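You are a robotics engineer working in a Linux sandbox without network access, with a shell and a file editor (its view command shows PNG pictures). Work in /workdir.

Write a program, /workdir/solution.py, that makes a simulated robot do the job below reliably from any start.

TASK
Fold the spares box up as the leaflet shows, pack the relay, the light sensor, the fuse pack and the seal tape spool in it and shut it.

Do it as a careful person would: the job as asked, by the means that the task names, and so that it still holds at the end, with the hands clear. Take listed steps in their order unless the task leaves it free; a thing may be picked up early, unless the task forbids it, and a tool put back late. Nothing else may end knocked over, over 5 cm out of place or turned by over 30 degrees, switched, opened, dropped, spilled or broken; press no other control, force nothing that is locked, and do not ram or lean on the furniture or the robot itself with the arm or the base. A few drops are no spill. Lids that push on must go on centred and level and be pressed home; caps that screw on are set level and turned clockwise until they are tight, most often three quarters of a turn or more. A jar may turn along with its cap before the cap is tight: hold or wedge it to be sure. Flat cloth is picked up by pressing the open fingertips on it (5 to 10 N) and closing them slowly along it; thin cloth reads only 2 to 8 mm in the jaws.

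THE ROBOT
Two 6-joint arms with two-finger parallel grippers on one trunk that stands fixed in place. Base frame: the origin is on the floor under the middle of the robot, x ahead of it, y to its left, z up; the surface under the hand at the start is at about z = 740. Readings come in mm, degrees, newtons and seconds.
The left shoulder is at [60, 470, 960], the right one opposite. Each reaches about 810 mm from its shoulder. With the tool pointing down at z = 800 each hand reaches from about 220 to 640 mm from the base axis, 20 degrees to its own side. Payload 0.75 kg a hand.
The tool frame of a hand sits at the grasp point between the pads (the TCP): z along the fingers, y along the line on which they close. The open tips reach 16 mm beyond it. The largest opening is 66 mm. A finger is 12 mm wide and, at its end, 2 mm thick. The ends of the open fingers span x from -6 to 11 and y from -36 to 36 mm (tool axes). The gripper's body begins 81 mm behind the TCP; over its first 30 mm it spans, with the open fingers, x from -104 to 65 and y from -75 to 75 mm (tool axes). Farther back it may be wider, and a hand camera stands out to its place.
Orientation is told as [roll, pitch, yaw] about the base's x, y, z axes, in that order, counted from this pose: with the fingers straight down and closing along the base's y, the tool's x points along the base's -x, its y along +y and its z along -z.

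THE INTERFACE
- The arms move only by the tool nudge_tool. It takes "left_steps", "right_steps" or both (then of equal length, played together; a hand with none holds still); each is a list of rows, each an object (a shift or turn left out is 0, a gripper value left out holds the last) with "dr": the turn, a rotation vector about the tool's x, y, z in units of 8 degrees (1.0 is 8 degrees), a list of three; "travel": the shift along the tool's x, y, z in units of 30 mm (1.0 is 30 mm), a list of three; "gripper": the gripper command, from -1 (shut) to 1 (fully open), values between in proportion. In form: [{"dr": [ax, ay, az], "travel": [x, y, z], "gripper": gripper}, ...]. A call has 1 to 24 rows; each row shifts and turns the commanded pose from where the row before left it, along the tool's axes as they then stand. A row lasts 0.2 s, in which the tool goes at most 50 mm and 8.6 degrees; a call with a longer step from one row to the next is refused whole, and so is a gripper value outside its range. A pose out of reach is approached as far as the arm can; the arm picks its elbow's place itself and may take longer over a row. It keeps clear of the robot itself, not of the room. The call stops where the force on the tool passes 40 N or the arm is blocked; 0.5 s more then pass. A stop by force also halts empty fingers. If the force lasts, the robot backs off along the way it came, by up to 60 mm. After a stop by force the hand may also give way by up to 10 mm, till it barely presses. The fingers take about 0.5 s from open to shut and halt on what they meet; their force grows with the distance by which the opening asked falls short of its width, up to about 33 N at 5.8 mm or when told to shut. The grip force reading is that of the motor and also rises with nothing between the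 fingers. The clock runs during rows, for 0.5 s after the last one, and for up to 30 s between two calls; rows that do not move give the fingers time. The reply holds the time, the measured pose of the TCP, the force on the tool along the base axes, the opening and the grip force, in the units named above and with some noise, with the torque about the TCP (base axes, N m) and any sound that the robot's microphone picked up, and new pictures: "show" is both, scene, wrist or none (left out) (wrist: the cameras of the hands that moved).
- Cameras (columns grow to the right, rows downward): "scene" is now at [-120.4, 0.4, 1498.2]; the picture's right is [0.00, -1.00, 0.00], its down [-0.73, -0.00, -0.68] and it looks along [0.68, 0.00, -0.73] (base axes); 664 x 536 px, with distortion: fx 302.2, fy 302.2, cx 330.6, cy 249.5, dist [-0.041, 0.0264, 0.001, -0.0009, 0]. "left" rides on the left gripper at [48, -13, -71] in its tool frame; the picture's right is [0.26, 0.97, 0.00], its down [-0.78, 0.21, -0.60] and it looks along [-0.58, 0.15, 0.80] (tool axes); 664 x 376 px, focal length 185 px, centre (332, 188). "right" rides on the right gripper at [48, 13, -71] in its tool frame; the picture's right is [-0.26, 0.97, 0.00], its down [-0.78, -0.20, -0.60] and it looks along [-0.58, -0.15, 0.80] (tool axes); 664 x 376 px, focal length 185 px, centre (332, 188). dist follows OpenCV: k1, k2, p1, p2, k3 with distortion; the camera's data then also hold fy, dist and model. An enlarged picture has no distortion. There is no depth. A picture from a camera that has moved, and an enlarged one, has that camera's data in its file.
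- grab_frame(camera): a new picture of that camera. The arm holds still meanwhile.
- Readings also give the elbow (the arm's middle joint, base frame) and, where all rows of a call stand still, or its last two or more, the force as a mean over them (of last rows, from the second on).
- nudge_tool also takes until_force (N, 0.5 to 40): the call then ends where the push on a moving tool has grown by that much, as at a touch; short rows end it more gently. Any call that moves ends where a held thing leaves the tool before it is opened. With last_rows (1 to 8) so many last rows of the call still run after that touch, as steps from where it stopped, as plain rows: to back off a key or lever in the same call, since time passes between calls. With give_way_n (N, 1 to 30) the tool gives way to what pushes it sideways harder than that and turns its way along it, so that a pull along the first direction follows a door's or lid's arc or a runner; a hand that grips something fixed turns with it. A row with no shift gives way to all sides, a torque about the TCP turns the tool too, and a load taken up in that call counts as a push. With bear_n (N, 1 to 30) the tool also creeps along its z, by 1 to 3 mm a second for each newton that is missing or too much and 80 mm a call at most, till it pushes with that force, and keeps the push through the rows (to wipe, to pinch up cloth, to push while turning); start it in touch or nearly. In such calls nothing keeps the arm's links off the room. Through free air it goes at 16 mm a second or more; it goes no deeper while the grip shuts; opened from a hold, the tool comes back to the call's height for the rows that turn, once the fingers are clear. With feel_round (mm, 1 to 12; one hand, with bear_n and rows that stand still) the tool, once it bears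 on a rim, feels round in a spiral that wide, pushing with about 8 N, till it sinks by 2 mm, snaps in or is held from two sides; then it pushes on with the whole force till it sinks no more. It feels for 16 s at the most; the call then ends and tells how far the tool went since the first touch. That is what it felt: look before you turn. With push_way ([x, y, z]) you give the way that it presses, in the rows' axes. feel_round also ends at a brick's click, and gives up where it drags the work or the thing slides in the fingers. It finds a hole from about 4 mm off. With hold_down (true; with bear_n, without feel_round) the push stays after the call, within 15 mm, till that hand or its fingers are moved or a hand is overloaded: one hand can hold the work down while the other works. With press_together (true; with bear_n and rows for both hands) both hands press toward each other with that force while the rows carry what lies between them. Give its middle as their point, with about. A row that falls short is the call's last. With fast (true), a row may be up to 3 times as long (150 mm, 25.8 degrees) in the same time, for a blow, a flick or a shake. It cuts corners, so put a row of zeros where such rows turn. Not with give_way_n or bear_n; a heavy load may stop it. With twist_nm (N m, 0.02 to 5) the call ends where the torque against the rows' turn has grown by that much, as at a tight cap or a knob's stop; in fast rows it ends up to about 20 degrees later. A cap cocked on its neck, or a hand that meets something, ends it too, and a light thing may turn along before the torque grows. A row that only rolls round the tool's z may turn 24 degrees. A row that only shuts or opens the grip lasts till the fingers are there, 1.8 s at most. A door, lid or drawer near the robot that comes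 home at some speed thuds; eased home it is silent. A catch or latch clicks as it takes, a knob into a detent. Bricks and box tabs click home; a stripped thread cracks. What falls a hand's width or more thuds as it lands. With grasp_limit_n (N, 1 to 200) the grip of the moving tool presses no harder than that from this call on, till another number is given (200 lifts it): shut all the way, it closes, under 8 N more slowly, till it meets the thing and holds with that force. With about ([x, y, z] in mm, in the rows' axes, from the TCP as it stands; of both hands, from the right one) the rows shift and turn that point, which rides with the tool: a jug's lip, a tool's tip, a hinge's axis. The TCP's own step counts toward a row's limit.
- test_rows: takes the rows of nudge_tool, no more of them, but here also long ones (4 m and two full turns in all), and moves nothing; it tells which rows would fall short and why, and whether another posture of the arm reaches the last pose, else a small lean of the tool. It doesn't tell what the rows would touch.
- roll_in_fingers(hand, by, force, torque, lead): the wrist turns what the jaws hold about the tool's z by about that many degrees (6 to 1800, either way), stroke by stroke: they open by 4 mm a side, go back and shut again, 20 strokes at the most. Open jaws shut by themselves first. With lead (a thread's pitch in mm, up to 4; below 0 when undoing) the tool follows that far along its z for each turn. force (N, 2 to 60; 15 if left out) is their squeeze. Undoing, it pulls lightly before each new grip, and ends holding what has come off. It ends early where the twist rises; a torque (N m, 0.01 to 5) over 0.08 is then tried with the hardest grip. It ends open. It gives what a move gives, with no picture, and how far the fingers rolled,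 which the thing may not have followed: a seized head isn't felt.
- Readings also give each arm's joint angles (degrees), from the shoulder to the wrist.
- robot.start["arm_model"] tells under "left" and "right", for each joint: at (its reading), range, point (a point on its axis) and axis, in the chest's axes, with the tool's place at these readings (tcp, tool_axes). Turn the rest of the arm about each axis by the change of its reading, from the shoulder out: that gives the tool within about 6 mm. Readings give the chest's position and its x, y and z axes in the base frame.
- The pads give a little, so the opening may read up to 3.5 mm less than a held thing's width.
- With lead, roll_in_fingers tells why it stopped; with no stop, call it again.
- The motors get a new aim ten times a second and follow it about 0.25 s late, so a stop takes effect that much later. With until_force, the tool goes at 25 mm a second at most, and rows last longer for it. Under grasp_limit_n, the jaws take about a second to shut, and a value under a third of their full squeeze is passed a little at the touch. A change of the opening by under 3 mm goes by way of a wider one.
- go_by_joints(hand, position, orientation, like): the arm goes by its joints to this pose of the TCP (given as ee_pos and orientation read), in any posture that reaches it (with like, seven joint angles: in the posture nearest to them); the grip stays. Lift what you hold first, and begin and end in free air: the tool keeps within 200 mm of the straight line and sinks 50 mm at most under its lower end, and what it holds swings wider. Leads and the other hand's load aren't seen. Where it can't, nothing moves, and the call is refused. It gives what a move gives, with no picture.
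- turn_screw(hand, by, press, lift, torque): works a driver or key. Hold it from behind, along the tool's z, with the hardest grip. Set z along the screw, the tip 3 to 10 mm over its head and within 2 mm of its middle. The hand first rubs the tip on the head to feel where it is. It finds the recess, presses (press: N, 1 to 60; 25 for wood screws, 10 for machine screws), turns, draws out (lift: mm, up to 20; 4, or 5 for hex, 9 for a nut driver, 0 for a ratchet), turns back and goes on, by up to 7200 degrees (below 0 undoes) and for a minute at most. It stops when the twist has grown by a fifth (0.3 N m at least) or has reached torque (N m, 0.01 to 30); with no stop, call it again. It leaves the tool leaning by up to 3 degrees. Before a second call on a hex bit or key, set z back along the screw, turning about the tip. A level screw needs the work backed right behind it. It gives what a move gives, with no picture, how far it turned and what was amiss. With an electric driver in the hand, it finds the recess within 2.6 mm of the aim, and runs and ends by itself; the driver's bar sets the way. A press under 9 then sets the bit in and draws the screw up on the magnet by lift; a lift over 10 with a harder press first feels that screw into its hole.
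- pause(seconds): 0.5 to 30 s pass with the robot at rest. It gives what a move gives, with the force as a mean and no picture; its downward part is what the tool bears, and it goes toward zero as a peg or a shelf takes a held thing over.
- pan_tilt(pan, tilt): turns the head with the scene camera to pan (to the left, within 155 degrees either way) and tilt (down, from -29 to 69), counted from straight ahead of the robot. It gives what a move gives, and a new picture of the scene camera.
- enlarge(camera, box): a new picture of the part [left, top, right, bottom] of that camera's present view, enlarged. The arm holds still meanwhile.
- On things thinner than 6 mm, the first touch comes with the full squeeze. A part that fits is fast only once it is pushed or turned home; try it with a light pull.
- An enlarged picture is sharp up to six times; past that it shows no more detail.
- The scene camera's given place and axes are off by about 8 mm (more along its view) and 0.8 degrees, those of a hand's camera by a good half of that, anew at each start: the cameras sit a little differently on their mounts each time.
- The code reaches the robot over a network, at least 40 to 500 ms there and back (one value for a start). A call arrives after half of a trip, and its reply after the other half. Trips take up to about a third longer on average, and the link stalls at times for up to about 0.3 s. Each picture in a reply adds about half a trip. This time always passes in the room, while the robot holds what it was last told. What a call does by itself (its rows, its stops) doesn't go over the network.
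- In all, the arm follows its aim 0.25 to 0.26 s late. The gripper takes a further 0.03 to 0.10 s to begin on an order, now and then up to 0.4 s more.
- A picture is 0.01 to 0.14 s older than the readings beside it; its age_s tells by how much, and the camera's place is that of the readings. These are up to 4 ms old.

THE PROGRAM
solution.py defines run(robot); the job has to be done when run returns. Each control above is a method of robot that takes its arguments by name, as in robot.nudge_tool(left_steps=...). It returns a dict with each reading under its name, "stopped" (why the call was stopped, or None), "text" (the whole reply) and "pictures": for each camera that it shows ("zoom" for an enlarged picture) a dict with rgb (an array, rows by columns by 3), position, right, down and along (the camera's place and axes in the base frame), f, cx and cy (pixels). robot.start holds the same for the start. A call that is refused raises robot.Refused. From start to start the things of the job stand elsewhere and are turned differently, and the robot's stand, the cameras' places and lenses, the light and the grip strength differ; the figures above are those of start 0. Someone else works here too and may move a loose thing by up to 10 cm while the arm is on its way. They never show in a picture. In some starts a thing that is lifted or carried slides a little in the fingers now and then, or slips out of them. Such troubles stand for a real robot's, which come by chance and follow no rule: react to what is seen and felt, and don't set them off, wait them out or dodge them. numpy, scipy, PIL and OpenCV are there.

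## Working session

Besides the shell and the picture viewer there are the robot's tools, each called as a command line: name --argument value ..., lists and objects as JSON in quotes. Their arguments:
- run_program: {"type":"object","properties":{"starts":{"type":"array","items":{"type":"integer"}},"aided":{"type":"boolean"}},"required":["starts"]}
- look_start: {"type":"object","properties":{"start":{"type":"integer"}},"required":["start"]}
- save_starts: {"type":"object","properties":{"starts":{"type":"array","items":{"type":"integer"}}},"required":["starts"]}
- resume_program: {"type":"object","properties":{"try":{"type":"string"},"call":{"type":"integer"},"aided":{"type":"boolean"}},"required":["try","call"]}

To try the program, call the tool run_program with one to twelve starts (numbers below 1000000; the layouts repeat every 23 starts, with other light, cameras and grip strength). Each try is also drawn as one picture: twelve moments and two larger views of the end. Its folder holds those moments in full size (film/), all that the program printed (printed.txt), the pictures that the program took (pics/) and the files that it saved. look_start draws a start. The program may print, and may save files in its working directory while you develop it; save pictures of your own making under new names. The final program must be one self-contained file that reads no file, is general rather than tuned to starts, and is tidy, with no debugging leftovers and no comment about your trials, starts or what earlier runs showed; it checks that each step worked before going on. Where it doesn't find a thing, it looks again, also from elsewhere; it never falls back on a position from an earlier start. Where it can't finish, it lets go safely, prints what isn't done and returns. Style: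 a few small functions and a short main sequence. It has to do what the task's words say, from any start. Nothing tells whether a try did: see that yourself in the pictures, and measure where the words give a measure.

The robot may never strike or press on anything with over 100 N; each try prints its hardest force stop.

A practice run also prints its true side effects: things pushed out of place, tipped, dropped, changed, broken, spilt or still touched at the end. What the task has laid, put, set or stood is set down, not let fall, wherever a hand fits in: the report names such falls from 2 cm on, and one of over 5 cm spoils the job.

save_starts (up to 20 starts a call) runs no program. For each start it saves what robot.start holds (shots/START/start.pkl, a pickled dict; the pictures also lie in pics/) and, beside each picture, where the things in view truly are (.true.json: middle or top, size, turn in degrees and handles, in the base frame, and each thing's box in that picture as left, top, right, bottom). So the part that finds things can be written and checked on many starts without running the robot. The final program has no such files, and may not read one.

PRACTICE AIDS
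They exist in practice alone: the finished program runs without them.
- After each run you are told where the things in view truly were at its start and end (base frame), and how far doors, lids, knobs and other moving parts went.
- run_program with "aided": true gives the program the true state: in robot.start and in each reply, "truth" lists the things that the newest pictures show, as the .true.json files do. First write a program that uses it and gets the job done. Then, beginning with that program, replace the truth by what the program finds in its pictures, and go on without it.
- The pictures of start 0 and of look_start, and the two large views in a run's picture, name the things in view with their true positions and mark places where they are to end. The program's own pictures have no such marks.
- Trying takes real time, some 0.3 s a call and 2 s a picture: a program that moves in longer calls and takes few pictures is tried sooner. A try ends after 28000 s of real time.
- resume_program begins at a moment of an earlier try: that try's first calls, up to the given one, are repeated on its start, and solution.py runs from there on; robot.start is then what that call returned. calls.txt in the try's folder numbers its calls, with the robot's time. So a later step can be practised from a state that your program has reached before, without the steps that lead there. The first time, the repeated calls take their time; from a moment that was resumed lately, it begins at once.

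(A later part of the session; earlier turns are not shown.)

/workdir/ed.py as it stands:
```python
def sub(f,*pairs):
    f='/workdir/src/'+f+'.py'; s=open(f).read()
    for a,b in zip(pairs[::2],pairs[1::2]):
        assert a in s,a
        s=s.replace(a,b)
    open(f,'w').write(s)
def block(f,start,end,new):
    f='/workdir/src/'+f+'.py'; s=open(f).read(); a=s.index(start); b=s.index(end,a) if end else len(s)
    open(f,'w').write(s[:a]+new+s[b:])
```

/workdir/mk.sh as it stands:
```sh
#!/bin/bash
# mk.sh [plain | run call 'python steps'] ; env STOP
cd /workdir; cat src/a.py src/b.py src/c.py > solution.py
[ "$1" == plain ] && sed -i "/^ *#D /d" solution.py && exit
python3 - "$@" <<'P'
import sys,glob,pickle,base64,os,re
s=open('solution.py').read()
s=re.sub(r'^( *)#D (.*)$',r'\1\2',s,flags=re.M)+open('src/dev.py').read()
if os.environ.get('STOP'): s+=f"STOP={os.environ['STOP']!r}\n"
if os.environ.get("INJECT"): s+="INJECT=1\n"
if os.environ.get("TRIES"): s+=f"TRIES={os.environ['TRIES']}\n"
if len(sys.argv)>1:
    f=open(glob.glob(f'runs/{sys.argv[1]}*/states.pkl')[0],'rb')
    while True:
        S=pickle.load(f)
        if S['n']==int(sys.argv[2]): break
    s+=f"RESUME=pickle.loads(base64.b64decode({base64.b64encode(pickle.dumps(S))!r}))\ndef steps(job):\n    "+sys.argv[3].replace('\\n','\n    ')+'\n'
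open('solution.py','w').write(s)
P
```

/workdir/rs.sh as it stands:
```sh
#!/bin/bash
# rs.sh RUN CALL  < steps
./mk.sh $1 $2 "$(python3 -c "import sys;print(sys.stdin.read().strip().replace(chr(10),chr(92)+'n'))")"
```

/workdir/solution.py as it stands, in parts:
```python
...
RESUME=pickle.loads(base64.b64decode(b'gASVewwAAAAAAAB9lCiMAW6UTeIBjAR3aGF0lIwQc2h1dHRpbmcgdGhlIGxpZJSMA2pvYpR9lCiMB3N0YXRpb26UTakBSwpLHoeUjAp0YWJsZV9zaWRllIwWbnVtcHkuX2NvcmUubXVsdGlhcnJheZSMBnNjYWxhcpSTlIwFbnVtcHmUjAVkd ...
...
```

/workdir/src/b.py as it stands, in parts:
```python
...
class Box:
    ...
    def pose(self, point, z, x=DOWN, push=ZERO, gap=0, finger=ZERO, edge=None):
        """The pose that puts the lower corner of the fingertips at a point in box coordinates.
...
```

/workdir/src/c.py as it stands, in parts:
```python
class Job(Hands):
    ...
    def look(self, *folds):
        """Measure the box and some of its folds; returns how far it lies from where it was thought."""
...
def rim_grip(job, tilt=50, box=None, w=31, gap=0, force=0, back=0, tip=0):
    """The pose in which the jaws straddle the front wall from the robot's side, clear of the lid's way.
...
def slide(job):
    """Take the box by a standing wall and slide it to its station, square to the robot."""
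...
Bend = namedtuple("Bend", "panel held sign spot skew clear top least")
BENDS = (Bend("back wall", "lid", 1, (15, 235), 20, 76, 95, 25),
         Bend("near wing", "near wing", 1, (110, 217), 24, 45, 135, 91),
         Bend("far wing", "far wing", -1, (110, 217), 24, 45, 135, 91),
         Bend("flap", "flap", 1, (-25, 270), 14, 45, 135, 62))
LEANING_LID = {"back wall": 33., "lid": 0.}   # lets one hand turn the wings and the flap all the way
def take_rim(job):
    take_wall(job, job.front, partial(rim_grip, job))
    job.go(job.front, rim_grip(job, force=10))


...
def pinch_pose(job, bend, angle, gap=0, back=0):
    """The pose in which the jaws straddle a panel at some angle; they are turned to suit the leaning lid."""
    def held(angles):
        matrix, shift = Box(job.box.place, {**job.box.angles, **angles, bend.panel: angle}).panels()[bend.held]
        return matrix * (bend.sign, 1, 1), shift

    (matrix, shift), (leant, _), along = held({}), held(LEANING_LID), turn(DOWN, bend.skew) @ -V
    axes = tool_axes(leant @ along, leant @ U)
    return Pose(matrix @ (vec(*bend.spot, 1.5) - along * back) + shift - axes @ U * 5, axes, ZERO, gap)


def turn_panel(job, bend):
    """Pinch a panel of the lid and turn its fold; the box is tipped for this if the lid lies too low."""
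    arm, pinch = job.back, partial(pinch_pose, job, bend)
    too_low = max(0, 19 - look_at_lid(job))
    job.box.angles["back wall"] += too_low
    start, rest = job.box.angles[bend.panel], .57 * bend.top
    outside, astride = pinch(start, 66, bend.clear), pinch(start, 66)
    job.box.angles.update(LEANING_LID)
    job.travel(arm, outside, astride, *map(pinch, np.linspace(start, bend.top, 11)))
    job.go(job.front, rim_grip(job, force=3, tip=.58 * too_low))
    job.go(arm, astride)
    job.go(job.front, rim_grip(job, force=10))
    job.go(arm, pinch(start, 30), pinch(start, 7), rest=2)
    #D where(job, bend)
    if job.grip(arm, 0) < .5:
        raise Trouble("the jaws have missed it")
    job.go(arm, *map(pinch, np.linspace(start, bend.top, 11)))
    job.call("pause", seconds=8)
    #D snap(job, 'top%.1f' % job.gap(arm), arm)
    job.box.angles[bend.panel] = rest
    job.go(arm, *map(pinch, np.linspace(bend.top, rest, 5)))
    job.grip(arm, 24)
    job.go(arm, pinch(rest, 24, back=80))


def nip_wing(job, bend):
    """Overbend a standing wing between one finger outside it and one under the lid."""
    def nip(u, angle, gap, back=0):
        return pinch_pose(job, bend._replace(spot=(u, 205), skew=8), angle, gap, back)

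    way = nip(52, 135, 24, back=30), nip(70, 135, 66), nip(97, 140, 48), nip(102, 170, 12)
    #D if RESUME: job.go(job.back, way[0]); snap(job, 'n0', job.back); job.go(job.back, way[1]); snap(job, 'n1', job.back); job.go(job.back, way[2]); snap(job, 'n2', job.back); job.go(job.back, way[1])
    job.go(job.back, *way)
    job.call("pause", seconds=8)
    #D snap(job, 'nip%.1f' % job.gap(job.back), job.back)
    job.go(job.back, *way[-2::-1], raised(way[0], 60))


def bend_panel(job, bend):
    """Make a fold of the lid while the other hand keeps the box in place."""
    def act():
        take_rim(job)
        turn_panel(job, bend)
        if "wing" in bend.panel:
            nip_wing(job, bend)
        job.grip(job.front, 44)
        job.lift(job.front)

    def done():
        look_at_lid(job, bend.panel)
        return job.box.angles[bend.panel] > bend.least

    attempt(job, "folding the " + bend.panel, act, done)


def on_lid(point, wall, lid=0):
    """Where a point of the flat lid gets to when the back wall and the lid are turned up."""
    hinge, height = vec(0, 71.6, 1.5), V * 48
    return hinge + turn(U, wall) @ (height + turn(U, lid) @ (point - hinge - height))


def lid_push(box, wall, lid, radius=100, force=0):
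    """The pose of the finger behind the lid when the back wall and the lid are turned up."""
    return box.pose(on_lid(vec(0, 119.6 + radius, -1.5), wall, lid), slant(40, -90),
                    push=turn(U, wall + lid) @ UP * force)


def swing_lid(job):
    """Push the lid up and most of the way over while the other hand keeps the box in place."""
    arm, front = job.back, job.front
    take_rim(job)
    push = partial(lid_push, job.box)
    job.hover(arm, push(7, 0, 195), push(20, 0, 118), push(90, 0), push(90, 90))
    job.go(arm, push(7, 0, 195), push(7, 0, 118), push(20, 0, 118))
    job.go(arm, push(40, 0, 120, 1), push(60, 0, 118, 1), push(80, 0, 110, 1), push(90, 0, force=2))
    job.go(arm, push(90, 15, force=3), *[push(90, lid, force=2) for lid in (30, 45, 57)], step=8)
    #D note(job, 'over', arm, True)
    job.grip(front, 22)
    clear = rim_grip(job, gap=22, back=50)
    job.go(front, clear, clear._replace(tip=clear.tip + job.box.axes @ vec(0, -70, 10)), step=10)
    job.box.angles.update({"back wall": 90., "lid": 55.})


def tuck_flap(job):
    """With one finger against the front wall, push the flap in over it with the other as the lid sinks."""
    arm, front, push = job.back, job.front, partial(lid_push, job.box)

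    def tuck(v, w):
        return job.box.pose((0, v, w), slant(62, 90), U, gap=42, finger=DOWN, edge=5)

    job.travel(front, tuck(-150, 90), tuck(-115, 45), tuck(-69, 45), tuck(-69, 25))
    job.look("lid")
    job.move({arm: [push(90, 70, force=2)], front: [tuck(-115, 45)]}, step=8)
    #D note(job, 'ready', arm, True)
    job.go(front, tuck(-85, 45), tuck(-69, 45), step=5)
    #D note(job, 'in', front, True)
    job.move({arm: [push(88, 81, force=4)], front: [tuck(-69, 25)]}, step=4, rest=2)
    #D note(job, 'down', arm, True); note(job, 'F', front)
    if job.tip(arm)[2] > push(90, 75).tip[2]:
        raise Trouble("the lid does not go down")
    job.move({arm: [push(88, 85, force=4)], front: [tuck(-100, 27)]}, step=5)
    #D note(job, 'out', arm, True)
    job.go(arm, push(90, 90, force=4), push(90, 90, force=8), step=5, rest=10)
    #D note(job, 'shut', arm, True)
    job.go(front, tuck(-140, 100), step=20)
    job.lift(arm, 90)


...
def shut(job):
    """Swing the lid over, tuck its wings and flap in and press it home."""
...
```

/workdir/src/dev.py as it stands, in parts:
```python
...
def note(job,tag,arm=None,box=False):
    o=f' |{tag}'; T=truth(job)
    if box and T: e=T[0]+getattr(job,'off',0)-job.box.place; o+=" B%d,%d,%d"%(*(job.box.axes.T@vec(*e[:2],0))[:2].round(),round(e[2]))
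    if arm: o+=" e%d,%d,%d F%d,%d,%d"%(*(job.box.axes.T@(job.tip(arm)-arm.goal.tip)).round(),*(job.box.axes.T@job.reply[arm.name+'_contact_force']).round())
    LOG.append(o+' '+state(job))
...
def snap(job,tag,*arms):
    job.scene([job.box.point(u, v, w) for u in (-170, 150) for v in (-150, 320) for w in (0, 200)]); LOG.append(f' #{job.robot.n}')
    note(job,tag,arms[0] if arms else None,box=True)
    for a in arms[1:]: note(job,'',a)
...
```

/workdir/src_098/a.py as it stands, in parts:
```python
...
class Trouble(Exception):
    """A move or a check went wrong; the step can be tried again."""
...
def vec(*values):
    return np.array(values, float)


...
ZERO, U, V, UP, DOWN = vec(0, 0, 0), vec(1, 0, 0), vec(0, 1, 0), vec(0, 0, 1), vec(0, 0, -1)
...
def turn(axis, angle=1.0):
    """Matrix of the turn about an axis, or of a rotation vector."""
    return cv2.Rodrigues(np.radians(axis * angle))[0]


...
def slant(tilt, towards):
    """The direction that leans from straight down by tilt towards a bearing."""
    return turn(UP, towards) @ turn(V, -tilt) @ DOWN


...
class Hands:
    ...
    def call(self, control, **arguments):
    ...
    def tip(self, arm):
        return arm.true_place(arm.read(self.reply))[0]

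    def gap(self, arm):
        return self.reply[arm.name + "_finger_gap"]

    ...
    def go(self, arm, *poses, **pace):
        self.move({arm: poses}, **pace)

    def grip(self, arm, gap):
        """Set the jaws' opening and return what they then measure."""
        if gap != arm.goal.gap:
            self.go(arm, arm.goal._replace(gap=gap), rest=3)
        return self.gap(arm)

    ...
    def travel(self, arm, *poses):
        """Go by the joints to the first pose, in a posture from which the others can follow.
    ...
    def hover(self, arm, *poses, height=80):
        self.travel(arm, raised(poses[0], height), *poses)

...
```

resume_program --try "108_start20" --call 482 --aided true

```text
start 20: the program ran to its end; ended at 837 s after 21 calls; force stops 0; side effects: kit box lid is still touched; kit box right side is still touched; picture: runs/111_start20/film.png
truly, at the start (base frame, mm): spares box middle [363.0, -19.0, 741.0], turned -146.0 degrees; relay middle [586.0, 224.0, 750.0], turned -136.0 degrees; spares box inside top [364.0, -20.0, 743.0], turned -146.0 degrees; light sensor middle [315.0, 260.0, 749.0], turned -32.0 degrees; fuse pack middle [319.0, -283.0, 749.0], turned -98.0 degrees; seal tape spool middle [363.0, -432.0, 748.0], turned -159.0 degrees; spares box right lid wing middle [385.0, -232.0, 741.0], turned to 0.0 degrees (shut 90.0, open 0.0); spares box right back ear middle [324.0, -159.0, 741.0], turned to 0.0 degrees (shut 90.0, open 0.0); spares box lid middle [466.0, -174.0, 741.0], turned to -0.0 degrees (shut 90.0, open 0.0); spares box back wall middle [416.0, -98.0, 741.0], turned to -0.0 degrees (shut 90.0, open 0.0); spares box right side middle [271.0, -80.0, 741.0], turned to 0.0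 degrees (shut 90.0, open 0.0); spares box lid flap middle [514.0, -245.0, 741.0], turned to 0.0 degrees (shut 90.0, open 0.0); spares box wall top middle [295.0, 84.0, 741.0], turned to -0.0 degrees (shut 90.0, open 0.0); spares box front wall middle [310.0, 61.0, 741.0], turned to -0.0 degrees (shut 90.0, open 0.0); spares box inner wall middle [280.0, 107.0, 741.0], turned to 0.0 degrees (shut 90.0, open 0.0); spares box left front ear middle [401.0, 124.0, 741.0], turned to -0.0 degrees (shut 90.0, open 0.0)
truly, at the end (base frame, mm): spares box middle [425.0, 5.0, 742.0], turned -179.0 degrees; relay middle [425.0, 39.0, 754.0], turned 90.0 degrees; spares box inside top [426.0, 3.0, 743.0], turned -179.0 degrees; light sensor middle [467.0, 28.0, 752.0], turned -90.0 degrees; fuse pack middle [382.0, 21.0, 752.0], turned -92.0 degrees; seal tape spool middle [426.0, -12.0, 752.0], turned -128.0 degrees; spares box lid flap middle [425.0, 39.0, 879.0], turned to 77.9 degrees (shut 90.0, open 0.0); spares box lid middle [426.0, -22.0, 839.0], turned to 41.3 degrees (shut 90.0, open 0.0); spares box wall top middle [424.0, 73.0, 790.0], turned to 82.6 degrees (shut 90.0, open 0.0); spares box front wall middle [424.0, 77.0, 766.0], turned to 89.4 degrees (shut 90.0, open 0.0); spares box inner wall middle [424.0, 70.0, 767.0], turned to 96.5 degrees (shut 90.0, open 0.0); spares box right side middle [338.0, 3.0, 766.0], turned to 88.8 degrees (shut 90.0, open 0.0); spares box right lid wing middle [344.0, -8.0, 829.0], turned to 90.4 degrees (shut 90.0, open 0.0); spares box left lid wing middle [508.0, -5.0, 829.0], turned to 88.6 degrees (shut 90.0, open 0.0); spares box back wall middle [427.0, -67.0, 766.0], turned to 90.5 degrees (shut 90.0, open 0.0);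 spares box right back ear middle [367.0, -64.0, 766.0], turned to 90.1 degrees (shut 90.0, open 0.0)
truly, parts that move: spares box right lid wing turns from 90 (shut) to 0 (open) degrees: 0 at the start, 0 to 90.4 on the way, 90.4 at the end; spares box right back ear turns from 90 (shut) to 0 (open) degrees: 0 at the start, 0 to 90.1 on the way, 90.1 at the end; spares box lid turns from 90 (shut) to 0 (open) degrees: -0 at the start, -0.9 to 41.3 on the way, 41.3 at the end; spares box back wall turns from 90 (shut) to 0 (open) degrees: -0 at the start, -0 to 90.5 on the way, 90.5 at the end; spares box right side turns from 90 (shut) to 0 (open) degrees: 0 at the start, 0 to 88.9 on the way, 88.8 at the end; spares box lid flap turns from 90 (shut) to 0 (open) degrees: 0 at the start, 0 to 77.9 on the way, 77.9 at the end; spares box wall top turns from 90 (shut) to 0 (open) degrees: -0 at the start, -0 to 84.5 on the way, 82.6 at the end; spares box front wall turns from 90 (shut) to 0 (open) degrees: -0 at the start, -0 to 89.7 on the way, 89.4 at the end
482 sliding box: ERR[-3. -0.4 -0.2] |held B-3,2,0 e2,1,-2 F0,0,2 iw:96 |there B-3,2,0 e2,1,-1 F1,0,0 |open B-3,2,0 e2,1,-1 F0,1,0 wt:83 |up B-3,2,0 e1,-1,0 F1,-1,-2 ERR[-3.1 -0.2 0.2] ERR[-3.7 -0.4 0.4] #502 |a38 B-2,5,-1 e-1,1,-3 F3,3,1 bw:90 li:41 nbe:90 ns:89 | e-1,2,2 F0,-2,18 [Not done the left arm does not reach]
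503 calls 836 s
```

```bash
cd /workdir && TRIES=1 ./rs.sh 108_start20 482 <<'P'
slide(job)
arm, front = job.back, job.front
take_rim(job)
push = partial(lid_push, job.box)
job.hover(arm, push(7, 0, 195), push(20, 0, 118), push(90, 0), push(90, 90))
job.go(arm, push(7, 0, 195), push(7, 0, 118), push(20, 0, 118))
job.go(arm, push(40, 0, 120, 1), push(60, 0, 118, 1), push(80, 0, 110, 1), push(90, 0, force=2))
job.go(arm, push(90, 15, force=3), *[push(90, lid, force=2) for lid in (30, 38)], step=8); snap(job,'a38',arm,front)
job.grip(front, 22)
clear = rim_grip(job, gap=22, back=50); c2=clear._replace(tip=clear.tip + job.box.axes @ vec(0, -70, 10))
job.go(front, clear, c2, step=10); snap(job,'off',arm,front)
tuck=lambda v,w: job.box.pose((0, v, w), slant(62, 90), U, gap=0, finger=DOWN, edge=5)
job.travel(front, tuck(-150, 90), tuck(-115, 45), tuck(-69, 45), tuck(-69, 25))
job.go(front, tuck(-115,30), tuck(-70,30)); snap(job,'stop',arm,front)
for a in 42,46,50,54,58:
    job.go(arm, push(90, a, force=2), step=8); snap(job,'a%d'%a,arm,front)
P
```

```text
(no output)
```

resume_program --try "108_start20" --call 482 --aided true

```text
start 20: the program ran to its end; ended at 854 s after 38 calls; force stops 0; side effects: kit box front is still touched; kit box lid is still touched; picture: runs/112_start20/film.png
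truly, at the start (base frame, mm): spares box middle [363.0, -19.0, 741.0], turned -146.0 degrees; relay middle [586.0, 224.0, 750.0], turned -136.0 degrees; spares box inside top [364.0, -20.0, 743.0], turned -146.0 degrees; light sensor middle [315.0, 260.0, 749.0], turned -32.0 degrees; fuse pack middle [319.0, -283.0, 749.0], turned -98.0 degrees; seal tape spool middle [363.0, -432.0, 748.0], turned -159.0 degrees; spares box right lid wing middle [385.0, -232.0, 741.0], turned to 0.0 degrees (shut 90.0, open 0.0); spares box right back ear middle [324.0, -159.0, 741.0], turned to 0.0 degrees (shut 90.0, open 0.0); spares box lid middle [466.0, -174.0, 741.0], turned to -0.0 degrees (shut 90.0, open 0.0); spares box back wall middle [416.0, -98.0, 741.0], turned to -0.0 degrees (shut 90.0, open 0.0); spares box right side middle [271.0, -80.0, 741.0], turned to 0.0 degrees (shut 90.0, open 0.0); spares box lid flap middle [514.0, -245.0, 741.0], turned to 0.0 degrees (shut 90.0, open 0.0); spares box wall top middle [295.0, 84.0, 741.0], turned to -0.0 degrees (shut 90.0, open 0.0); spares box front wall middle [310.0, 61.0, 741.0], turned to -0.0 degrees (shut 90.0, open 0.0); spares box inner wall middle [280.0, 107.0, 741.0], turned to 0.0 degrees (shut 90.0, open 0.0); spares box left front ear middle [401.0, 124.0, 741.0], turned to -0.0 degrees (shut 90.0, open 0.0)
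truly, at the end (base frame, mm): spares box middle [418.0, 8.0, 741.0], turned -178.0 degrees; relay middle [417.0, 39.0, 753.0], turned 93.0 degrees; spares box inside top [418.0, 7.0, 743.0], turned -178.0 degrees; light sensor middle [460.0, 29.0, 752.0], turned -89.0 degrees; fuse pack middle [375.0, 23.0, 752.0], turned -91.0 degrees; seal tape spool middle [421.0, -14.0, 751.0], turned -126.0 degrees; spares box front wall middle [416.0, 80.0, 766.0], turned to 89.5 degrees (shut 90.0, open 0.0); spares box inner wall middle [416.0, 73.0, 767.0], turned to 95.8 degrees (shut 90.0, open 0.0); spares box wall top middle [416.0, 77.0, 790.0], turned to 83.2 degrees (shut 90.0, open 0.0); spares box lid middle [418.0, -5.0, 823.0], turned to 58.9 degrees (shut 90.0, open 0.0); spares box lid flap middle [416.0, 65.0, 843.0], turned to 77.8 degrees (shut 90.0, open 0.0); spares box left lid wing middle [500.0, 9.0, 809.0], turned to 88.6 degrees (shut 90.0, open 0.0); spares box right lid wing middle [336.0, 4.0, 809.0], turned to 90.3 degrees (shut 90.0, open 0.0); spares box left side middle [504.0, 11.0, 766.0], turned to 89.9 degrees (shut 90.0, open 0.0); spares box back wall middle [420.0, -63.0, 766.0], turned to 90.5 degrees (shut 90.0, open 0.0); spares box left back ear middle [480.0, -58.0, 766.0], turned to 90.1 degrees (shut 90.0, open 0.0)
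truly, parts that move: spares box right lid wing turns from 90 (shut) to 0 (open) degrees: 0 at the start, 0 to 90.4 on the way, 90.3 at the end; spares box right back ear turns from 90 (shut) to 0 (open) degrees: 0 at the start, 0 to 90.1 on the way, 90.1 at the end; spares box lid turns from 90 (shut) to 0 (open) degrees: -0 at the start, -1 to 58.9 on the way, 58.9 at the end; spares box back wall turns from 90 (shut) to 0 (open) degrees: -0 at the start, -0 to 90.5 on the way, 90.5 at the end; spares box right side turns from 90 (shut) to 0 (open) degrees: 0 at the start, 0 to 89 on the way, 88.8 at the end; spares box lid flap turns from 90 (shut) to 0 (open) degrees: 0 at the start, 0 to 77.9 on the way, 77.8 at the end; spares box wall top turns from 90 (shut) to 0 (open) degrees: -0 at the start, -0 to 84.5 on the way, 83.2 at the end; spares box front wall turns from 90 (shut) to 0 (open) degrees: -0 at the start, -0 to 89.9 on the way, 89.5 at the end
482 sliding box: ERR[-3. -0.4 -0.2] |held B-3,1,-1 e3,0,-4 F1,-2,2 iw:96 |there B-4,1,0 e1,0,-2 F1,0,0 |open B-4,1,0 e1,0,-2 F0,0,0 wt:83 |up B-4,1,0 e1,-1,0 F0,-1,-2 ERR[-3.5 -0.5 0. ] ERR[-4. -0.9 0.3] #502 |a38 B-1,5,-2 e-1,1,-3 F2,4,0 bw:90 li:41 nbe:90 ns:89 | e-1,2,2 F0,-3,18 #505 |off B9,-8,3 e4,-4,-2 F3,3,1 li:38 | e0,0,0 F-1,2,-2 #510 |stop B8,1,1 e4,-5,-2 F1,1,0 li:40 tilt3 | e-2,-4,-2 F1,-4,3 tilt3 #512 |a42 B7,2,1 e3,-2,-3 F3,4,2 li:44 tilt2 | e-2,-4,-3 F2,-2,1 tilt2 #514 |a46 B7,2,1 e3,0,-3 F3,4,1 li:47 tilt1 | e-2,-3,-3 F1,-2,1 tilt1 #516 |a50 B7,2,2 e2,1,-5 F3,3,1 li:52 tilt1 | e-2,-3,-3 F0,-2,1 tilt1 #518 |a54 B6,2,2 e1,2,-4 F3,5,0 li:55 | e-2,-3,-3 F1,-1,1 #520 |a58 B6,2,2 e1,2,-3 F3,4,1 li:59 | e-2,-3,-3 F2,-3,2
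520 calls 853 s
```

```bash
cd /workdir && cp src/c.py dev/c_nip.py && python3 - <<'P'
from ed import *
block('c','def nip_wing','def bend_panel','')
sub('c','''        if "wing" in bend.panel:
            nip_wing(job, bend)
''','',
'"near wing", 1, (110, 217), 24, 45, 135, 91)','"near wing", 1, (113, 217), 24, 45, 160, 86)',
'"far wing", -1, (110, 217), 24, 45, 135, 91)','"far wing", -1, (116, 217), 24, 45, 160, 86)',
'    job.call("pause", seconds=8)\n    #D snap(job, \'top','    job.call("pause", seconds=10)\n    #D snap(job, \'top')
P
TRIES=1 ./rs.sh 108_start20 482 <<'P'
slide(job)
arm, front = job.back, job.front
take_rim(job)
push = partial(lid_push, job.box)
job.hover(arm, push(7, 0, 195), push(20, 0, 118), push(90, 0), push(90, 90))
job.go(arm, push(7, 0, 195), push(7, 0, 118), push(20, 0, 118))
job.go(arm, push(40, 0, 120, 1), push(60, 0, 118, 1), push(80, 0, 110, 1), push(90, 0, force=2))
job.go(arm, push(90, 15, force=3), *[push(90, lid, force=2) for lid in (30, 38)], step=8); snap(job,'a38',arm,front)
job.go(front, rim_grip(job)); snap(job,'light',arm,front)
job.grip(front, 22); snap(job,'open',arm,front)
clear = rim_grip(job, gap=22, w=40, back=50); c2=clear._replace(tip=clear.tip + job.box.axes @ vec(0, -70, 10))
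job.go(front, rim_grip(job, gap=22, w=40, back=10), step=10); snap(job,'up',arm,front)
job.go(front, clear, step=10); snap(job,'back',arm,front)
job.go(front, c2, step=10); snap(job,'off',arm,front)
job.box.angles.update({"back wall": 90., "lid": 38.}); job.look("lid"); push = partial(lid_push, job.box)
for a in 42,50,58,64,70:
    job.go(arm, push(90, a, force=2), step=8); snap(job,'a%d'%a,arm)
P
```

```text
(no output)
```

resume_program --try "108_start20" --call 482 --aided true

```text
start 20: the program ran to its end; ended at 849 s after 41 calls; force stops 0; side effects: kit box lid is still touched; picture: runs/113_start20/film.png
truly, at the start (base frame, mm): spares box middle [363.0, -19.0, 741.0], turned -146.0 degrees; relay middle [586.0, 224.0, 750.0], turned -136.0 degrees; spares box inside top [364.0, -20.0, 743.0], turned -146.0 degrees; light sensor middle [315.0, 260.0, 749.0], turned -32.0 degrees; fuse pack middle [319.0, -283.0, 749.0], turned -98.0 degrees; seal tape spool middle [363.0, -432.0, 748.0], turned -159.0 degrees; spares box right lid wing middle [385.0, -232.0, 741.0], turned to 0.0 degrees (shut 90.0, open 0.0); spares box right back ear middle [324.0, -159.0, 741.0], turned to 0.0 degrees (shut 90.0, open 0.0); spares box lid middle [466.0, -174.0, 741.0], turned to -0.0 degrees (shut 90.0, open 0.0); spares box back wall middle [416.0, -98.0, 741.0], turned to -0.0 degrees (shut 90.0, open 0.0); spares box right side middle [271.0, -80.0, 741.0], turned to 0.0 degrees (shut 90.0, open 0.0); spares box lid flap middle [514.0, -245.0, 741.0], turned to 0.0 degrees (shut 90.0, open 0.0); spares box wall top middle [295.0, 84.0, 741.0], turned to -0.0 degrees (shut 90.0, open 0.0); spares box front wall middle [310.0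, 61.0, 741.0], turned to -0.0 degrees (shut 90.0, open 0.0); spares box inner wall middle [280.0, 107.0, 741.0], turned to 0.0 degrees (shut 90.0, open 0.0); spares box left front ear middle [401.0, 124.0, 741.0], turned to -0.0 degrees (shut 90.0, open 0.0)
truly, at the end (base frame, mm): spares box middle [423.0, 11.0, 741.0], turned 178.0 degrees; relay middle [426.0, 47.0, 753.0], turned 90.0 degrees; spares box inside top [423.0, 9.0, 743.0], turned 178.0 degrees; light sensor middle [465.0, 26.0, 752.0], turned -94.0 degrees; fuse pack middle [381.0, 28.0, 752.0], turned -94.0 degrees; seal tape spool middle [423.0, -12.0, 751.0], turned -129.0 degrees; spares box lid middle [423.0, 2.0, 812.0], turned to 69.9 degrees (shut 90.0, open 0.0); spares box lid flap middle [425.0, 75.0, 817.0], turned to 77.8 degrees (shut 90.0, open 0.0); spares box wall top middle [425.0, 79.0, 790.0], turned to 82.4 degrees (shut 90.0, open 0.0); spares box inner wall middle [425.0, 76.0, 767.0], turned to 96.7 degrees (shut 90.0, open 0.0); spares box front wall middle [425.0, 83.0, 766.0], turned to 89.4 degrees (shut 90.0, open 0.0); spares box right lid wing middle [341.0, 14.0, 796.0], turned to 90.4 degrees (shut 90.0, open 0.0); spares box left lid wing middle [506.0, 9.0, 796.0], turned to 88.6 degrees (shut 90.0, open 0.0); spares box back wall middle [421.0, -61.0, 766.0], turned to 90.5 degrees (shut 90.0, open 0.0); spares box left side middle [510.0, 8.0, 766.0], turned to 89.9 degrees (shut 90.0, open 0.0); spares box right side middle [336.0, 13.0, 766.0], turned to 88.8 degrees (shut 90.0, open 0.0)
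truly, parts that move: spares box right lid wing turns from 90 (shut) to 0 (open) degrees: 0 at the start, 0 to 90.4 on the way, 90.4 at the end; spares box right back ear turns from 90 (shut) to 0 (open) degrees: 0 at the start, 0 to 90.1 on the way, 90.1 at the end; spares box lid turns from 90 (shut) to 0 (open) degrees: -0 at the start, -1.1 to 69.9 on the way, 69.9 at the end; spares box back wall turns from 90 (shut) to 0 (open) degrees: -0 at the start, -0 to 90.5 on the way, 90.5 at the end; spares box right side turns from 90 (shut) to 0 (open) degrees: 0 at the start, 0 to 89 on the way, 88.8 at the end; spares box lid flap turns from 90 (shut) to 0 (open) degrees: 0 at the start, 0 to 77.9 on the way, 77.8 at the end; spares box wall top turns from 90 (shut) to 0 (open) degrees: -0 at the start, -0 to 84.4 on the way, 82.4 at the end; spares box front wall turns from 90 (shut) to 0 (open) degrees: -0 at the start, -0 to 89.8 on the way, 89.4 at the end
482 sliding box: ERR[-3. -0.4 -0.2] |held B-3,1,0 e2,0,-2 F1,-2,3 iw:96 |there B-3,2,-1 e1,1,-1 F1,1,1 |open B-3,2,-1 e1,1,-1 F0,0,1 wt:83 |up B-3,2,-1 e2,-1,0 F0,0,-1 ERR[-3.5 -0.8 0.8] ERR[-4.1 -0.9 1. ] #502 |a38 B-2,4,-2 e-1,2,-3 F3,4,0 bw:90 li:41 nbe:90 ns:89 | e-1,2,2 F1,-2,18 #504 |light B-2,4,-2 e-1,1,-3 F3,5,0 | e-1,3,2 F1,-3,6 #506 |open B-2,4,-1 e-1,0,-3 F3,3,0 | e-2,3,2 F0,-1,4 #508 |up B-1,2,-1 e0,-1,-3 F2,3,1 | e-1,0,1 F0,3,-2 #510 |back B-1,1,-1 e1,-1,-2 F1,2,1 | e0,-1,0 F-1,2,-2 #512 |off B0,1,-1 e1,-2,-2 F2,2,1 | e-1,0,1 F0,3,-1 #515 |a42 B0,-3,-1 e1,-2,0 F2,2,3 #517 |a50 B0,-3,-1 e1,-1,-1 F2,3,3 li:50 #519 |a58 B0,-3,-1 e1,-1,-1 F3,2,2 li:58 #521 |a64 B0,-3,-1 e1,0,-1 F2,3,2 li:63 #523 |a70 B0,-3,-1 e1,0,-2 F2,2,2 li:70
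523 calls 849 s
```

```bash
cd /workdir && python3 - <<'P'
from ed import *
block('c','def lid_push','def tuck_flap','''def lid_push(job, wall, lid, radius=100, force=0):
    """The pose of the finger behind the lid when the back wall and the lid are turned up."""
    return job.box.pose(on_lid(vec(0, 119.6 + radius, -1.5), wall, lid), slant(40, -90),
                        push=turn(U, wall + lid) @ UP * force)


def raise_lid(job):
    """Push the lid up and over the top while the other hand keeps the box in place."""
    arm, front, push = job.back, job.front, partial(lid_push, job)
    take_rim(job)
    job.hover(arm, push(7, 0, 195), push(20, 0, 118), push(90, 0), push(90, 90))
    job.go(arm, push(7, 0, 195), push(7, 0, 118), push(20, 0, 118))
    job.go(arm, push(40, 0, 120, 1), push(60, 0, 118, 1), push(80, 0, 110, 1), push(90, 0, force=2))
    job.go(arm, push(90, 15, force=3), push(90, 27, force=2), push(90, 37, force=2), step=8)
    job.box.angles.update({"back wall": 90., "lid": 37.})
    #D note(job, 'over', arm, True)
    job.go(front, rim_grip(job))
    job.grip(front, 22)
    loose, clear = (rim_grip(job, w=40, gap=22, back=back) for back in (10, 50))
    job.go(front, loose, clear, clear._replace(tip=clear.tip + job.box.axes @ vec(0, -70, 10)), step=10)


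def tuck_wings(job):
    """Push the lid on till its wings are in between the sides."""
    arm, push = job.back, partial(lid_push, job)
    job.go(arm, push(90, 47, force=2), push(90, 57, force=2), step=5, rest=2)
    job.box.angles["lid"] = 57.
    #D note(job, 'wings', arm, True)
    if job.tip(arm)[2] > push(90, 50).tip[2]:
        raise Trouble("a wing does not go in")


''')
sub('c','partial(lid_push, job.box)','partial(lid_push, job)','        swing_lid(job)\n','        raise_lid(job)\n        tuck_wings(job)\n')
P
TRIES=1 ./rs.sh 108_start20 417 <<'P'
bend_panel(job, BENDS[2]._replace(top=142,least=0)); bend_panel(job, BENDS[3]); job.station=425,10,30; shut(job)
P
```

```text
(no output)
```

resume_program --try "108_start20" --call 417 --aided true

```text
start 20: the program ran to its end; ended at 867 s after 96 calls; force stops 0; side effects: none; picture: runs/114_start20/film.png
truly, at the start (base frame, mm): spares box middle [363.0, -19.0, 741.0], turned -146.0 degrees; relay middle [586.0, 224.0, 750.0], turned -136.0 degrees; spares box inside top [364.0, -20.0, 743.0], turned -146.0 degrees; light sensor middle [315.0, 260.0, 749.0], turned -32.0 degrees; fuse pack middle [319.0, -283.0, 749.0], turned -98.0 degrees; seal tape spool middle [363.0, -432.0, 748.0], turned -159.0 degrees; spares box right lid wing middle [385.0, -232.0, 741.0], turned to 0.0 degrees (shut 90.0, open 0.0); spares box right back ear middle [324.0, -159.0, 741.0], turned to 0.0 degrees (shut 90.0, open 0.0); spares box lid middle [466.0, -174.0, 741.0], turned to -0.0 degrees (shut 90.0, open 0.0); spares box back wall middle [416.0, -98.0, 741.0], turned to -0.0 degrees (shut 90.0, open 0.0); spares box right side middle [271.0, -80.0, 741.0], turned to 0.0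 degrees (shut 90.0, open 0.0); spares box lid flap middle [514.0, -245.0, 741.0], turned to 0.0 degrees (shut 90.0, open 0.0); spares box wall top middle [295.0, 84.0, 741.0], turned to -0.0 degrees (shut 90.0, open 0.0); spares box front wall middle [310.0, 61.0, 741.0], turned to -0.0 degrees (shut 90.0, open 0.0); spares box inner wall middle [280.0, 107.0, 741.0], turned to 0.0 degrees (shut 90.0, open 0.0); spares box left front ear middle [401.0, 124.0, 741.0], turned to -0.0 degrees (shut 90.0, open 0.0)
truly, at the end (base frame, mm): spares box middle [424.0, 48.0, 741.0], turned 172.0 degrees; relay middle [435.0, 86.0, 753.0], turned 85.0 degrees; spares box inside top [424.0, 46.0, 743.0], turned 172.0 degrees; light sensor middle [470.0, 59.0, 752.0], turned -99.0 degrees; fuse pack middle [384.0, 64.0, 752.0], turned -99.0 degrees; seal tape spool middle [420.0, 17.0, 751.0], turned -140.0 degrees; spares box lid flap middle [404.0, -93.0, 909.0], turned to 77.6 degrees (shut 90.0, open 0.0); spares box right lid wing middle [327.0, -56.0, 847.0], turned to 90.3 degrees (shut 90.0, open 0.0); spares box lid middle [406.0, -83.0, 837.0], turned to 20.6 degrees (shut 90.0, open 0.0); spares box left lid wing middle [493.0, -80.0, 847.0], turned to 76.4 degrees (shut 90.0, open 0.0); spares box wall top middle [434.0, 116.0, 790.0], turned to 83.4 degrees (shut 90.0, open 0.0); spares box right front ear middle [377.0, 124.0, 766.0], turned to 89.6 degrees (shut 90.0, open 0.0); spares box front wall middle [434.0, 119.0, 766.0], turned to 89.4 degrees (shut 90.0, open 0.0); spares box inner wall middle [433.0, 112.0, 767.0], turned to 95.7 degrees (shut 90.0, open 0.0); spares box right side middle [338.0, 60.0, 766.0], turned to 88.9 degrees (shut 90.0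, open 0.0); spares box back wall middle [412.0, -40.0, 759.0], turned to 45.8 degrees (shut 90.0, open 0.0)
truly, parts that move: spares box right lid wing turns from 90 (shut) to 0 (open) degrees: 0 at the start, 0 to 152 on the way, 90.3 at the end; spares box right back ear turns from 90 (shut) to 0 (open) degrees: 0 at the start, 0 to 92.5 on the way, 92.5 at the end; spares box lid turns from 90 (shut) to 0 (open) degrees: -0 at the start, -3.8 to 42 on the way, 20.6 at the end; spares box back wall turns from 90 (shut) to 0 (open) degrees: -0 at the start, -0 to 90.6 on the way, 45.8 at the end; spares box right side turns from 90 (shut) to 0 (open) degrees: 0 at the start, 0 to 89.2 on the way, 88.9 at the end; spares box lid flap turns from 90 (shut) to 0 (open) degrees: 0 at the start, -16.9 to 135.4 on the way, 77.6 at the end; spares box wall top turns from 90 (shut) to 0 (open) degrees: -0 at the start, -0 to 89.9 on the way, 83.4 at the end; spares box front wall turns from 90 (shut) to 0 (open) degrees: -0 at the start, -0 to 90.3 on the way, 89.4 at the end
417 folding far wing:
417 sliding box: ERR[-2.5 -1.5 0.9] |held B-3,1,0 e2,0,-1 F0,-1,2 bw:34 iw:92 |there B-6,1,0 e0,1,1 F1,1,6 wt:88 |open B-6,1,0 e0,0,-2 F0,0,0 |up B-6,1,0 e0,-1,0 F0,-1,0 ERR[-2.5 -0.7 0.4] moved5 ERR[-4. -1.2 0.9] ERR[-4.2 -1.3 0.2] lid40,-6 W-3,-1,-3 W-3,-1,-2 P-116,215,-3 #445 |top2.1 B-2,0,-1 e2,-1,-1 F-1,-3,-2 fw:141 li:-4 ERR[-2.7 -0.5 1. ] fw:81 li:-2 wt:86 lid38,-6 =82
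454 folding flap: ERR[-3.4 -1.1 1.3] ERR[-3.4 -2.2 0.1] lid42,-9 W-3,-1,-3 W-3,-1,-3 bw:36 iw:94 P-23,269,-3 #473 |top1.8 B-3,1,-1 e-1,2,0 F1,4,3 bw:32 fl:135 li:1 ERR[-2.6 -0.7 0.5] bw:34 fl:78 li:-1 lid38,-4 =77
482 shutting lid:
482 sliding box: ERR[-2.6 -0.7 0.5] |held B-3,0,-1 e2,0,-2 F0,-1,0 |there B-6,2,0 e0,1,0 F0,1,4 iw:96 |open B-6,2,0 e-2,1,-1 F0,1,0 wt:84 |up B-6,2,0 e-2,0,1 F-1,-1,-2 ERR[-3.9 -0.5 -0.1] ERR[-4.7 -0.9 0.3] |over B-1,5,-3 e-1,2,-3 F2,4,1 bw:90 li:40 nbe:90 ns:89 |wings B-5,-27,-3 e-5,-2,12 F2,5,10 fbe:93 fw:77 li:42 [shutting the lid: a wing does not go in] ERR[-2.2 -0.3 0.4] bw:46 li:21 nbe:92 lid47,20 =77 [shutting the lid: not yet] [Not done shutting the lid]
513 calls 865 s
```

```bash
cd /workdir && python3 - <<'P'
from ed import *
sub('c','def bend_panel','''def nip_wing(job, bend):
    """Overbend a standing wing between one finger outside it and one under the lid."""
    def nip(u, w, gap, back=0):
        return pinch_pose(job, bend._replace(spot=(u, 205, w)), 0, gap, back)

    way = nip(110, 2, 60, back=55), nip(102, 9, 46), nip(76, 10, 30), nip(66, 6, 11)
    #D if RESUME: job.go(job.back, way[0]); snap(job, 'n0', job.back); job.go(job.back, way[1]); snap(job, 'n1', job.back); job.go(job.back, way[2]); snap(job, 'n2', job.back); job.go(job.back, way[1])
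    job.go(job.back, *way[:2])
    job.go(job.back, *way[2:], step=4)
    job.call("pause", seconds=8)
    #D snap(job, 'nip%.1f' % job.gap(job.back), job.back)
    job.go(job.back, *way[-2::-1], step=8)


def bend_panel''','''        turn_panel(job, bend)
''','''        turn_panel(job, bend)
        if "wing" in bend.panel:
            nip_wing(job, bend)
''','(15, 235)','(15, 235, 1.5)','(113, 217), 24, 45, 160, 86','(111, 217, 1.5), 24, 45, 145, 91','(116, 217), 24, 45, 160, 86','(111, 217, 1.5), 24, 45, 145, 91','(-25, 270)','(-25, 270, 1.5)','vec(*bend.spot, 1.5)','bend.spot')
P
for e in "" "SIDE=400" "FLIP=1"; do env $e SL=45,38 python3 mock.py "[0,3,18]" | grep -v hash; done; TRIES=1 ./mk.sh 108_start20 389 'for b in BENDS[1:3]: bend_panel(job,b._replace(least=0))'
```

```text
0 424  {}
3 467 ligh25,0r0 {}
18 421 [9, 6] {'far wing/handle': 29}
0 400 ligh10,0r4 {}
3 400 [8, 6] ligh25,-8r4 {'far wing/handle': 29}
18 400  {'far wing/handle': 29, 'lid/cab': 15, 'lid/handle': 32}
0 424 fuse25,0r2 {'far wing/handle': 29}
3 467 ligh25,0r0 {}
18 421 [6, 8] seal20,8r10 {}
```

resume_program --try "108_start20" --call 389 --aided true

```text
start 20: the program ran to its end; ended at 799 s after 89 calls; force stops 0; side effects: none; picture: runs/115_start20/film.png
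truly, at the start (base frame, mm): spares box middle [363.0, -19.0, 741.0], turned -146.0 degrees; relay middle [586.0, 224.0, 750.0], turned -136.0 degrees; spares box inside top [364.0, -20.0, 743.0], turned -146.0 degrees; light sensor middle [315.0, 260.0, 749.0], turned -32.0 degrees; fuse pack middle [319.0, -283.0, 749.0], turned -98.0 degrees; seal tape spool middle [363.0, -432.0, 748.0], turned -159.0 degrees; spares box right lid wing middle [385.0, -232.0, 741.0], turned to 0.0 degrees (shut 90.0, open 0.0); spares box right back ear middle [324.0, -159.0, 741.0], turned to 0.0 degrees (shut 90.0, open 0.0); spares box lid middle [466.0, -174.0, 741.0], turned to -0.0 degrees (shut 90.0, open 0.0); spares box back wall middle [416.0, -98.0, 741.0], turned to -0.0 degrees (shut 90.0, open 0.0); spares box right side middle [271.0, -80.0, 741.0], turned to 0.0 degrees (shut 90.0, open 0.0); spares box lid flap middle [514.0, -245.0, 741.0], turned to 0.0 degrees (shut 90.0, open 0.0); spares box wall top middle [295.0, 84.0, 741.0], turned to -0.0 degrees (shut 90.0, open 0.0); spares box front wall middle [310.0, 61.0, 741.0], turned to -0.0 degrees (shut 90.0, open 0.0); spares box inner wall middle [280.0, 107.0, 741.0], turned to 0.0 degrees (shut 90.0, open 0.0); spares box left front ear middle [401.0, 124.0, 741.0], turned to -0.0 degrees (shut 90.0, open 0.0)
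truly, at the end (base frame, mm): spares box middle [399.0, -71.0, 741.0], turned 177.0 degrees; relay middle [404.0, -33.0, 753.0], turned 92.0 degrees; spares box inside top [399.0, -73.0, 743.0], turned 177.0 degrees; light sensor middle [442.0, -63.0, 752.0], turned -94.0 degrees; fuse pack middle [357.0, -57.0, 752.0], turned -95.0 degrees; seal tape spool middle [399.0, -100.0, 751.0], turned -131.0 degrees; spares box lid flap middle [386.0, -291.0, 876.0], turned to -1.4 degrees (shut 90.0, open 0.0); spares box right lid wing middle [307.0, -213.0, 834.0], turned to 84.7 degrees (shut 90.0, open 0.0); spares box lid middle [390.0, -227.0, 819.0], turned to -0.2 degrees (shut 90.0, open 0.0); spares box left lid wing middle [475.0, -222.0, 834.0], turned to 81.5 degrees (shut 90.0, open 0.0); spares box right back ear middle [335.0, -136.0, 766.0], turned to 89.5 degrees (shut 90.0, open 0.0); spares box back wall middle [393.0, -161.0, 758.0], turned to 42.6 degrees (shut 90.0, open 0.0); spares box left back ear middle [454.0, -143.0, 765.0], turned to 89.5 degrees (shut 90.0, open 0.0); spares box right side middle [312.0, -66.0, 766.0], turned to 89.0 degrees (shut 90.0, open 0.0); spares box wall top middle [403.0, -3.0, 790.0], turned to 86.1 degrees (shut 90.0, open 0.0); spares box left side middle [485.0, -76.0, 766.0], turned to 89.9 degrees (shut 90.0, open 0.0)
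truly, parts that move: spares box right lid wing turns from 90 (shut) to 0 (open) degrees: 0 at the start, -0.3 to 142.8 on the way, 84.7 at the end; spares box right back ear turns from 90 (shut) to 0 (open) degrees: 0 at the start, 0 to 89.5 on the way, 89.5 at the end; spares box lid turns from 90 (shut) to 0 (open) degrees: -0 at the start, -10.4 to 3.3 on the way, -0.2 at the end; spares box back wall turns from 90 (shut) to 0 (open) degrees: -0 at the start, -0 to 43.7 on the way, 42.6 at the end; spares box right side turns from 90 (shut) to 0 (open) degrees: 0 at the start, 0 to 89.2 on the way, 89 at the end; spares box lid flap turns from 90 (shut) to 0 (open) degrees: 0 at the start, -12.3 to 0.7 on the way, -1.4 at the end; spares box wall top turns from 90 (shut) to 0 (open) degrees: -0 at the start, -0 to 90.1 on the way, 86.1 at the end; spares box front wall turns from 90 (shut) to 0 (open) degrees: -0 at the start, -0 to 90.5 on the way, 89.4 at the end
389 folding near wing: ERR[-2.1 -1.2 0.3] ERR[-3.5 -2.7 0.5] lid47,-6 W-2,-1,-4 W-2,-2,-3 P113,215,-0 #408 |top1.9 B-4,0,-1 e-1,1,0 F1,2,2 bw:32 fl:-10 nw:143 #413 |n0 B-3,1,-1 e1,-1,-1 F-1,0,1 fl:-1 nw:82 #415 |n1 B-3,1,-1 e-1,0,-2 F1,0,1 #417 |n2 B-3,1,-1 e4,-3,-4 F3,0,2 li:-2 nw:108 #422 |nip12.2 B-8,-2,1 e5,-4,-3 F4,0,2 nw:122 ERR[-2.9 -2. 0.5] nw:85 lid39,-8 =87
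429 folding far wing:
429 sliding box: ERR[-2.9 -2. 0.5] |held B-3,-1,-1 e1,-1,-4 F0,1,1 iw:92 |there B-4,0,0 e1,0,-3 F1,1,4 wt:88 |open B-4,0,0 e1,0,-4 F0,0,0 |up B-4,0,0 e-1,0,-1 F0,-1,-1 ERR[-3.2 -1.4 -0.2] ERR[-3.7 -2.2 0.1] ERR[-4.4 -2.2 0.7] lid41,-8 W-2,-1,-5 W-2,-2,-4 bw:34 P-103,215,-2 #457 |top3.3 B-2,3,-2 e-3,6,-1 F-3,1,0 bw:38 fw:137 fl:-12 li:-10 tilt1 #462 |n0 B-3,2,-1 e2,-1,-2 F4,0,2 fw:82 fl:-1 li:-2 #464 |n1 B-3,2,-1 e0,1,-2 F-4,0,-1 #466 |n2 B1,5,-4 e-4,2,0 F-6,1,-2 bw:43 fw:86 #471 |nip11.4 B4,7,-6 e-3,1,2 F-4,0,0 fw:82 ERR[-1.8 -1.4 0.4] li:-0 wt:86 lid45,-4 =83
478 calls 796 s
```

```bash
cd /workdir && python3 - <<'P'
from ed import *
block('c','def nip_wing','def bend_panel','')
sub('c','''        if "wing" in bend.panel:
            nip_wing(job, bend)
''','','(15, 235, 1.5)','(15, 235)','1, (111, 217, 1.5), 24, 45, 145, 91','1, (114, 222), 34, 45, 165, 90','(-25, 270, 1.5)','(-25, 270)','(bend.spot - along','(vec(*bend.spot, 1.5) - along')
sub('c','-1, (114, 222)','-1, (117, 222)')
P
for e in "" "SIDE=400" "FLIP=1"; do env $e SL=45,38 python3 mock.py "[0,3,18]" | grep -v hash; done; TRIES=1 ./mk.sh 108_start20 389 'for b in BENDS[1:3]: bend_panel(job,b._replace(least=0))'
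```

```text
0 424 [FAIL folding the near wing: the right arm does not reach ['turn_panel(job, bend)', 'job.travel(arm, outside, astride, *map(pinch, np.l']] [FAIL folding the far wing: the right arm does not reach ['turn_panel(job, bend)', 'job.travel(arm, outside, astride, *map(pinch, np.l']] {}
3 467 ligh25,0r0 [FAIL folding the near wing: the left arm does not reach ['turn_panel(job, bend)', 'job.travel(arm, outside, astride, *map(pinch, np.l']] [FAIL folding the far wing: the left arm does not reach ['turn_panel(job, bend)', 'job.travel(arm, outside, astride, *map(pinch, np.l']] {}
18 421 [9, 6] [FAIL folding the near wing: the left arm does not reach ['turn_panel(job, bend)', 'job.travel(arm, outside, astride, *map(pinch, np.l']] [FAIL folding the far wing: the left arm does not reach ['turn_panel(job, bend)', 'job.travel(arm, outside, astride, *map(pinch, np.l']] {}
0 400 ligh10,0r4 [FAIL folding the near wing: the right arm does not reach ['turn_panel(job, bend)', 'job.travel(arm, outside, astride, *map(pinch, np.l']] [FAIL folding the far wing: the right arm does not reach ['turn_panel(job, bend)', 'job.travel(arm, outside, astride, *map(pinch, np.l']] {}
3 400 [8, 6] ligh25,-8r4 [FAIL folding the near wing: the left arm does not reach ['turn_panel(job, bend)', 'job.travel(arm, outside, astride, *map(pinch, np.l']] [FAIL folding the far wing: the left arm does not reach ['turn_panel(job, bend)', 'job.travel(arm, outside, astride, *map(pinch, np.l']] {}
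18 400 [FAIL folding the near wing: the left arm does not reach ['turn_panel(job, bend)', 'job.travel(arm, outside, astride, *map(pinch, np.l']] [FAIL folding the far wing: the left arm does not reach ['turn_panel(job, bend)', 'job.travel(arm, outside, astride, *map(pinch, np.l']] {'lid/cab': 15, 'lid/handle': 32}
0 424 fuse25,0r2 [FAIL folding the near wing: the left arm does not reach ['turn_panel(job, bend)', 'job.travel(arm, outside, astride, *map(pinch, np.l']] [FAIL folding the far wing: the left arm does not reach ['turn_panel(job, bend)', 'job.travel(arm, outside, astride, *map(pinch, np.l']] {}
3 467 ligh25,0r0 [FAIL folding the near wing: the right arm does not reach ['turn_panel(job, bend)', 'job.travel(arm, outside, astride, *map(pinch, np.l']] [FAIL folding the far wing: the right arm does not reach ['turn_panel(job, bend)', 'job.travel(arm, outside, astride, *map(pinch, np.l']] {}
18 421 [6, 8] seal20,8r10 [FAIL folding the near wing: the right arm does not reach ['turn_panel(job, bend)', 'job.travel(arm, outside, astride, *map(pinch, np.l']] [FAIL folding the far wing: the right arm does not reach ['turn_panel(job, bend)', 'job.travel(arm, outside, astride, *map(pinch, np.l']] {}
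```

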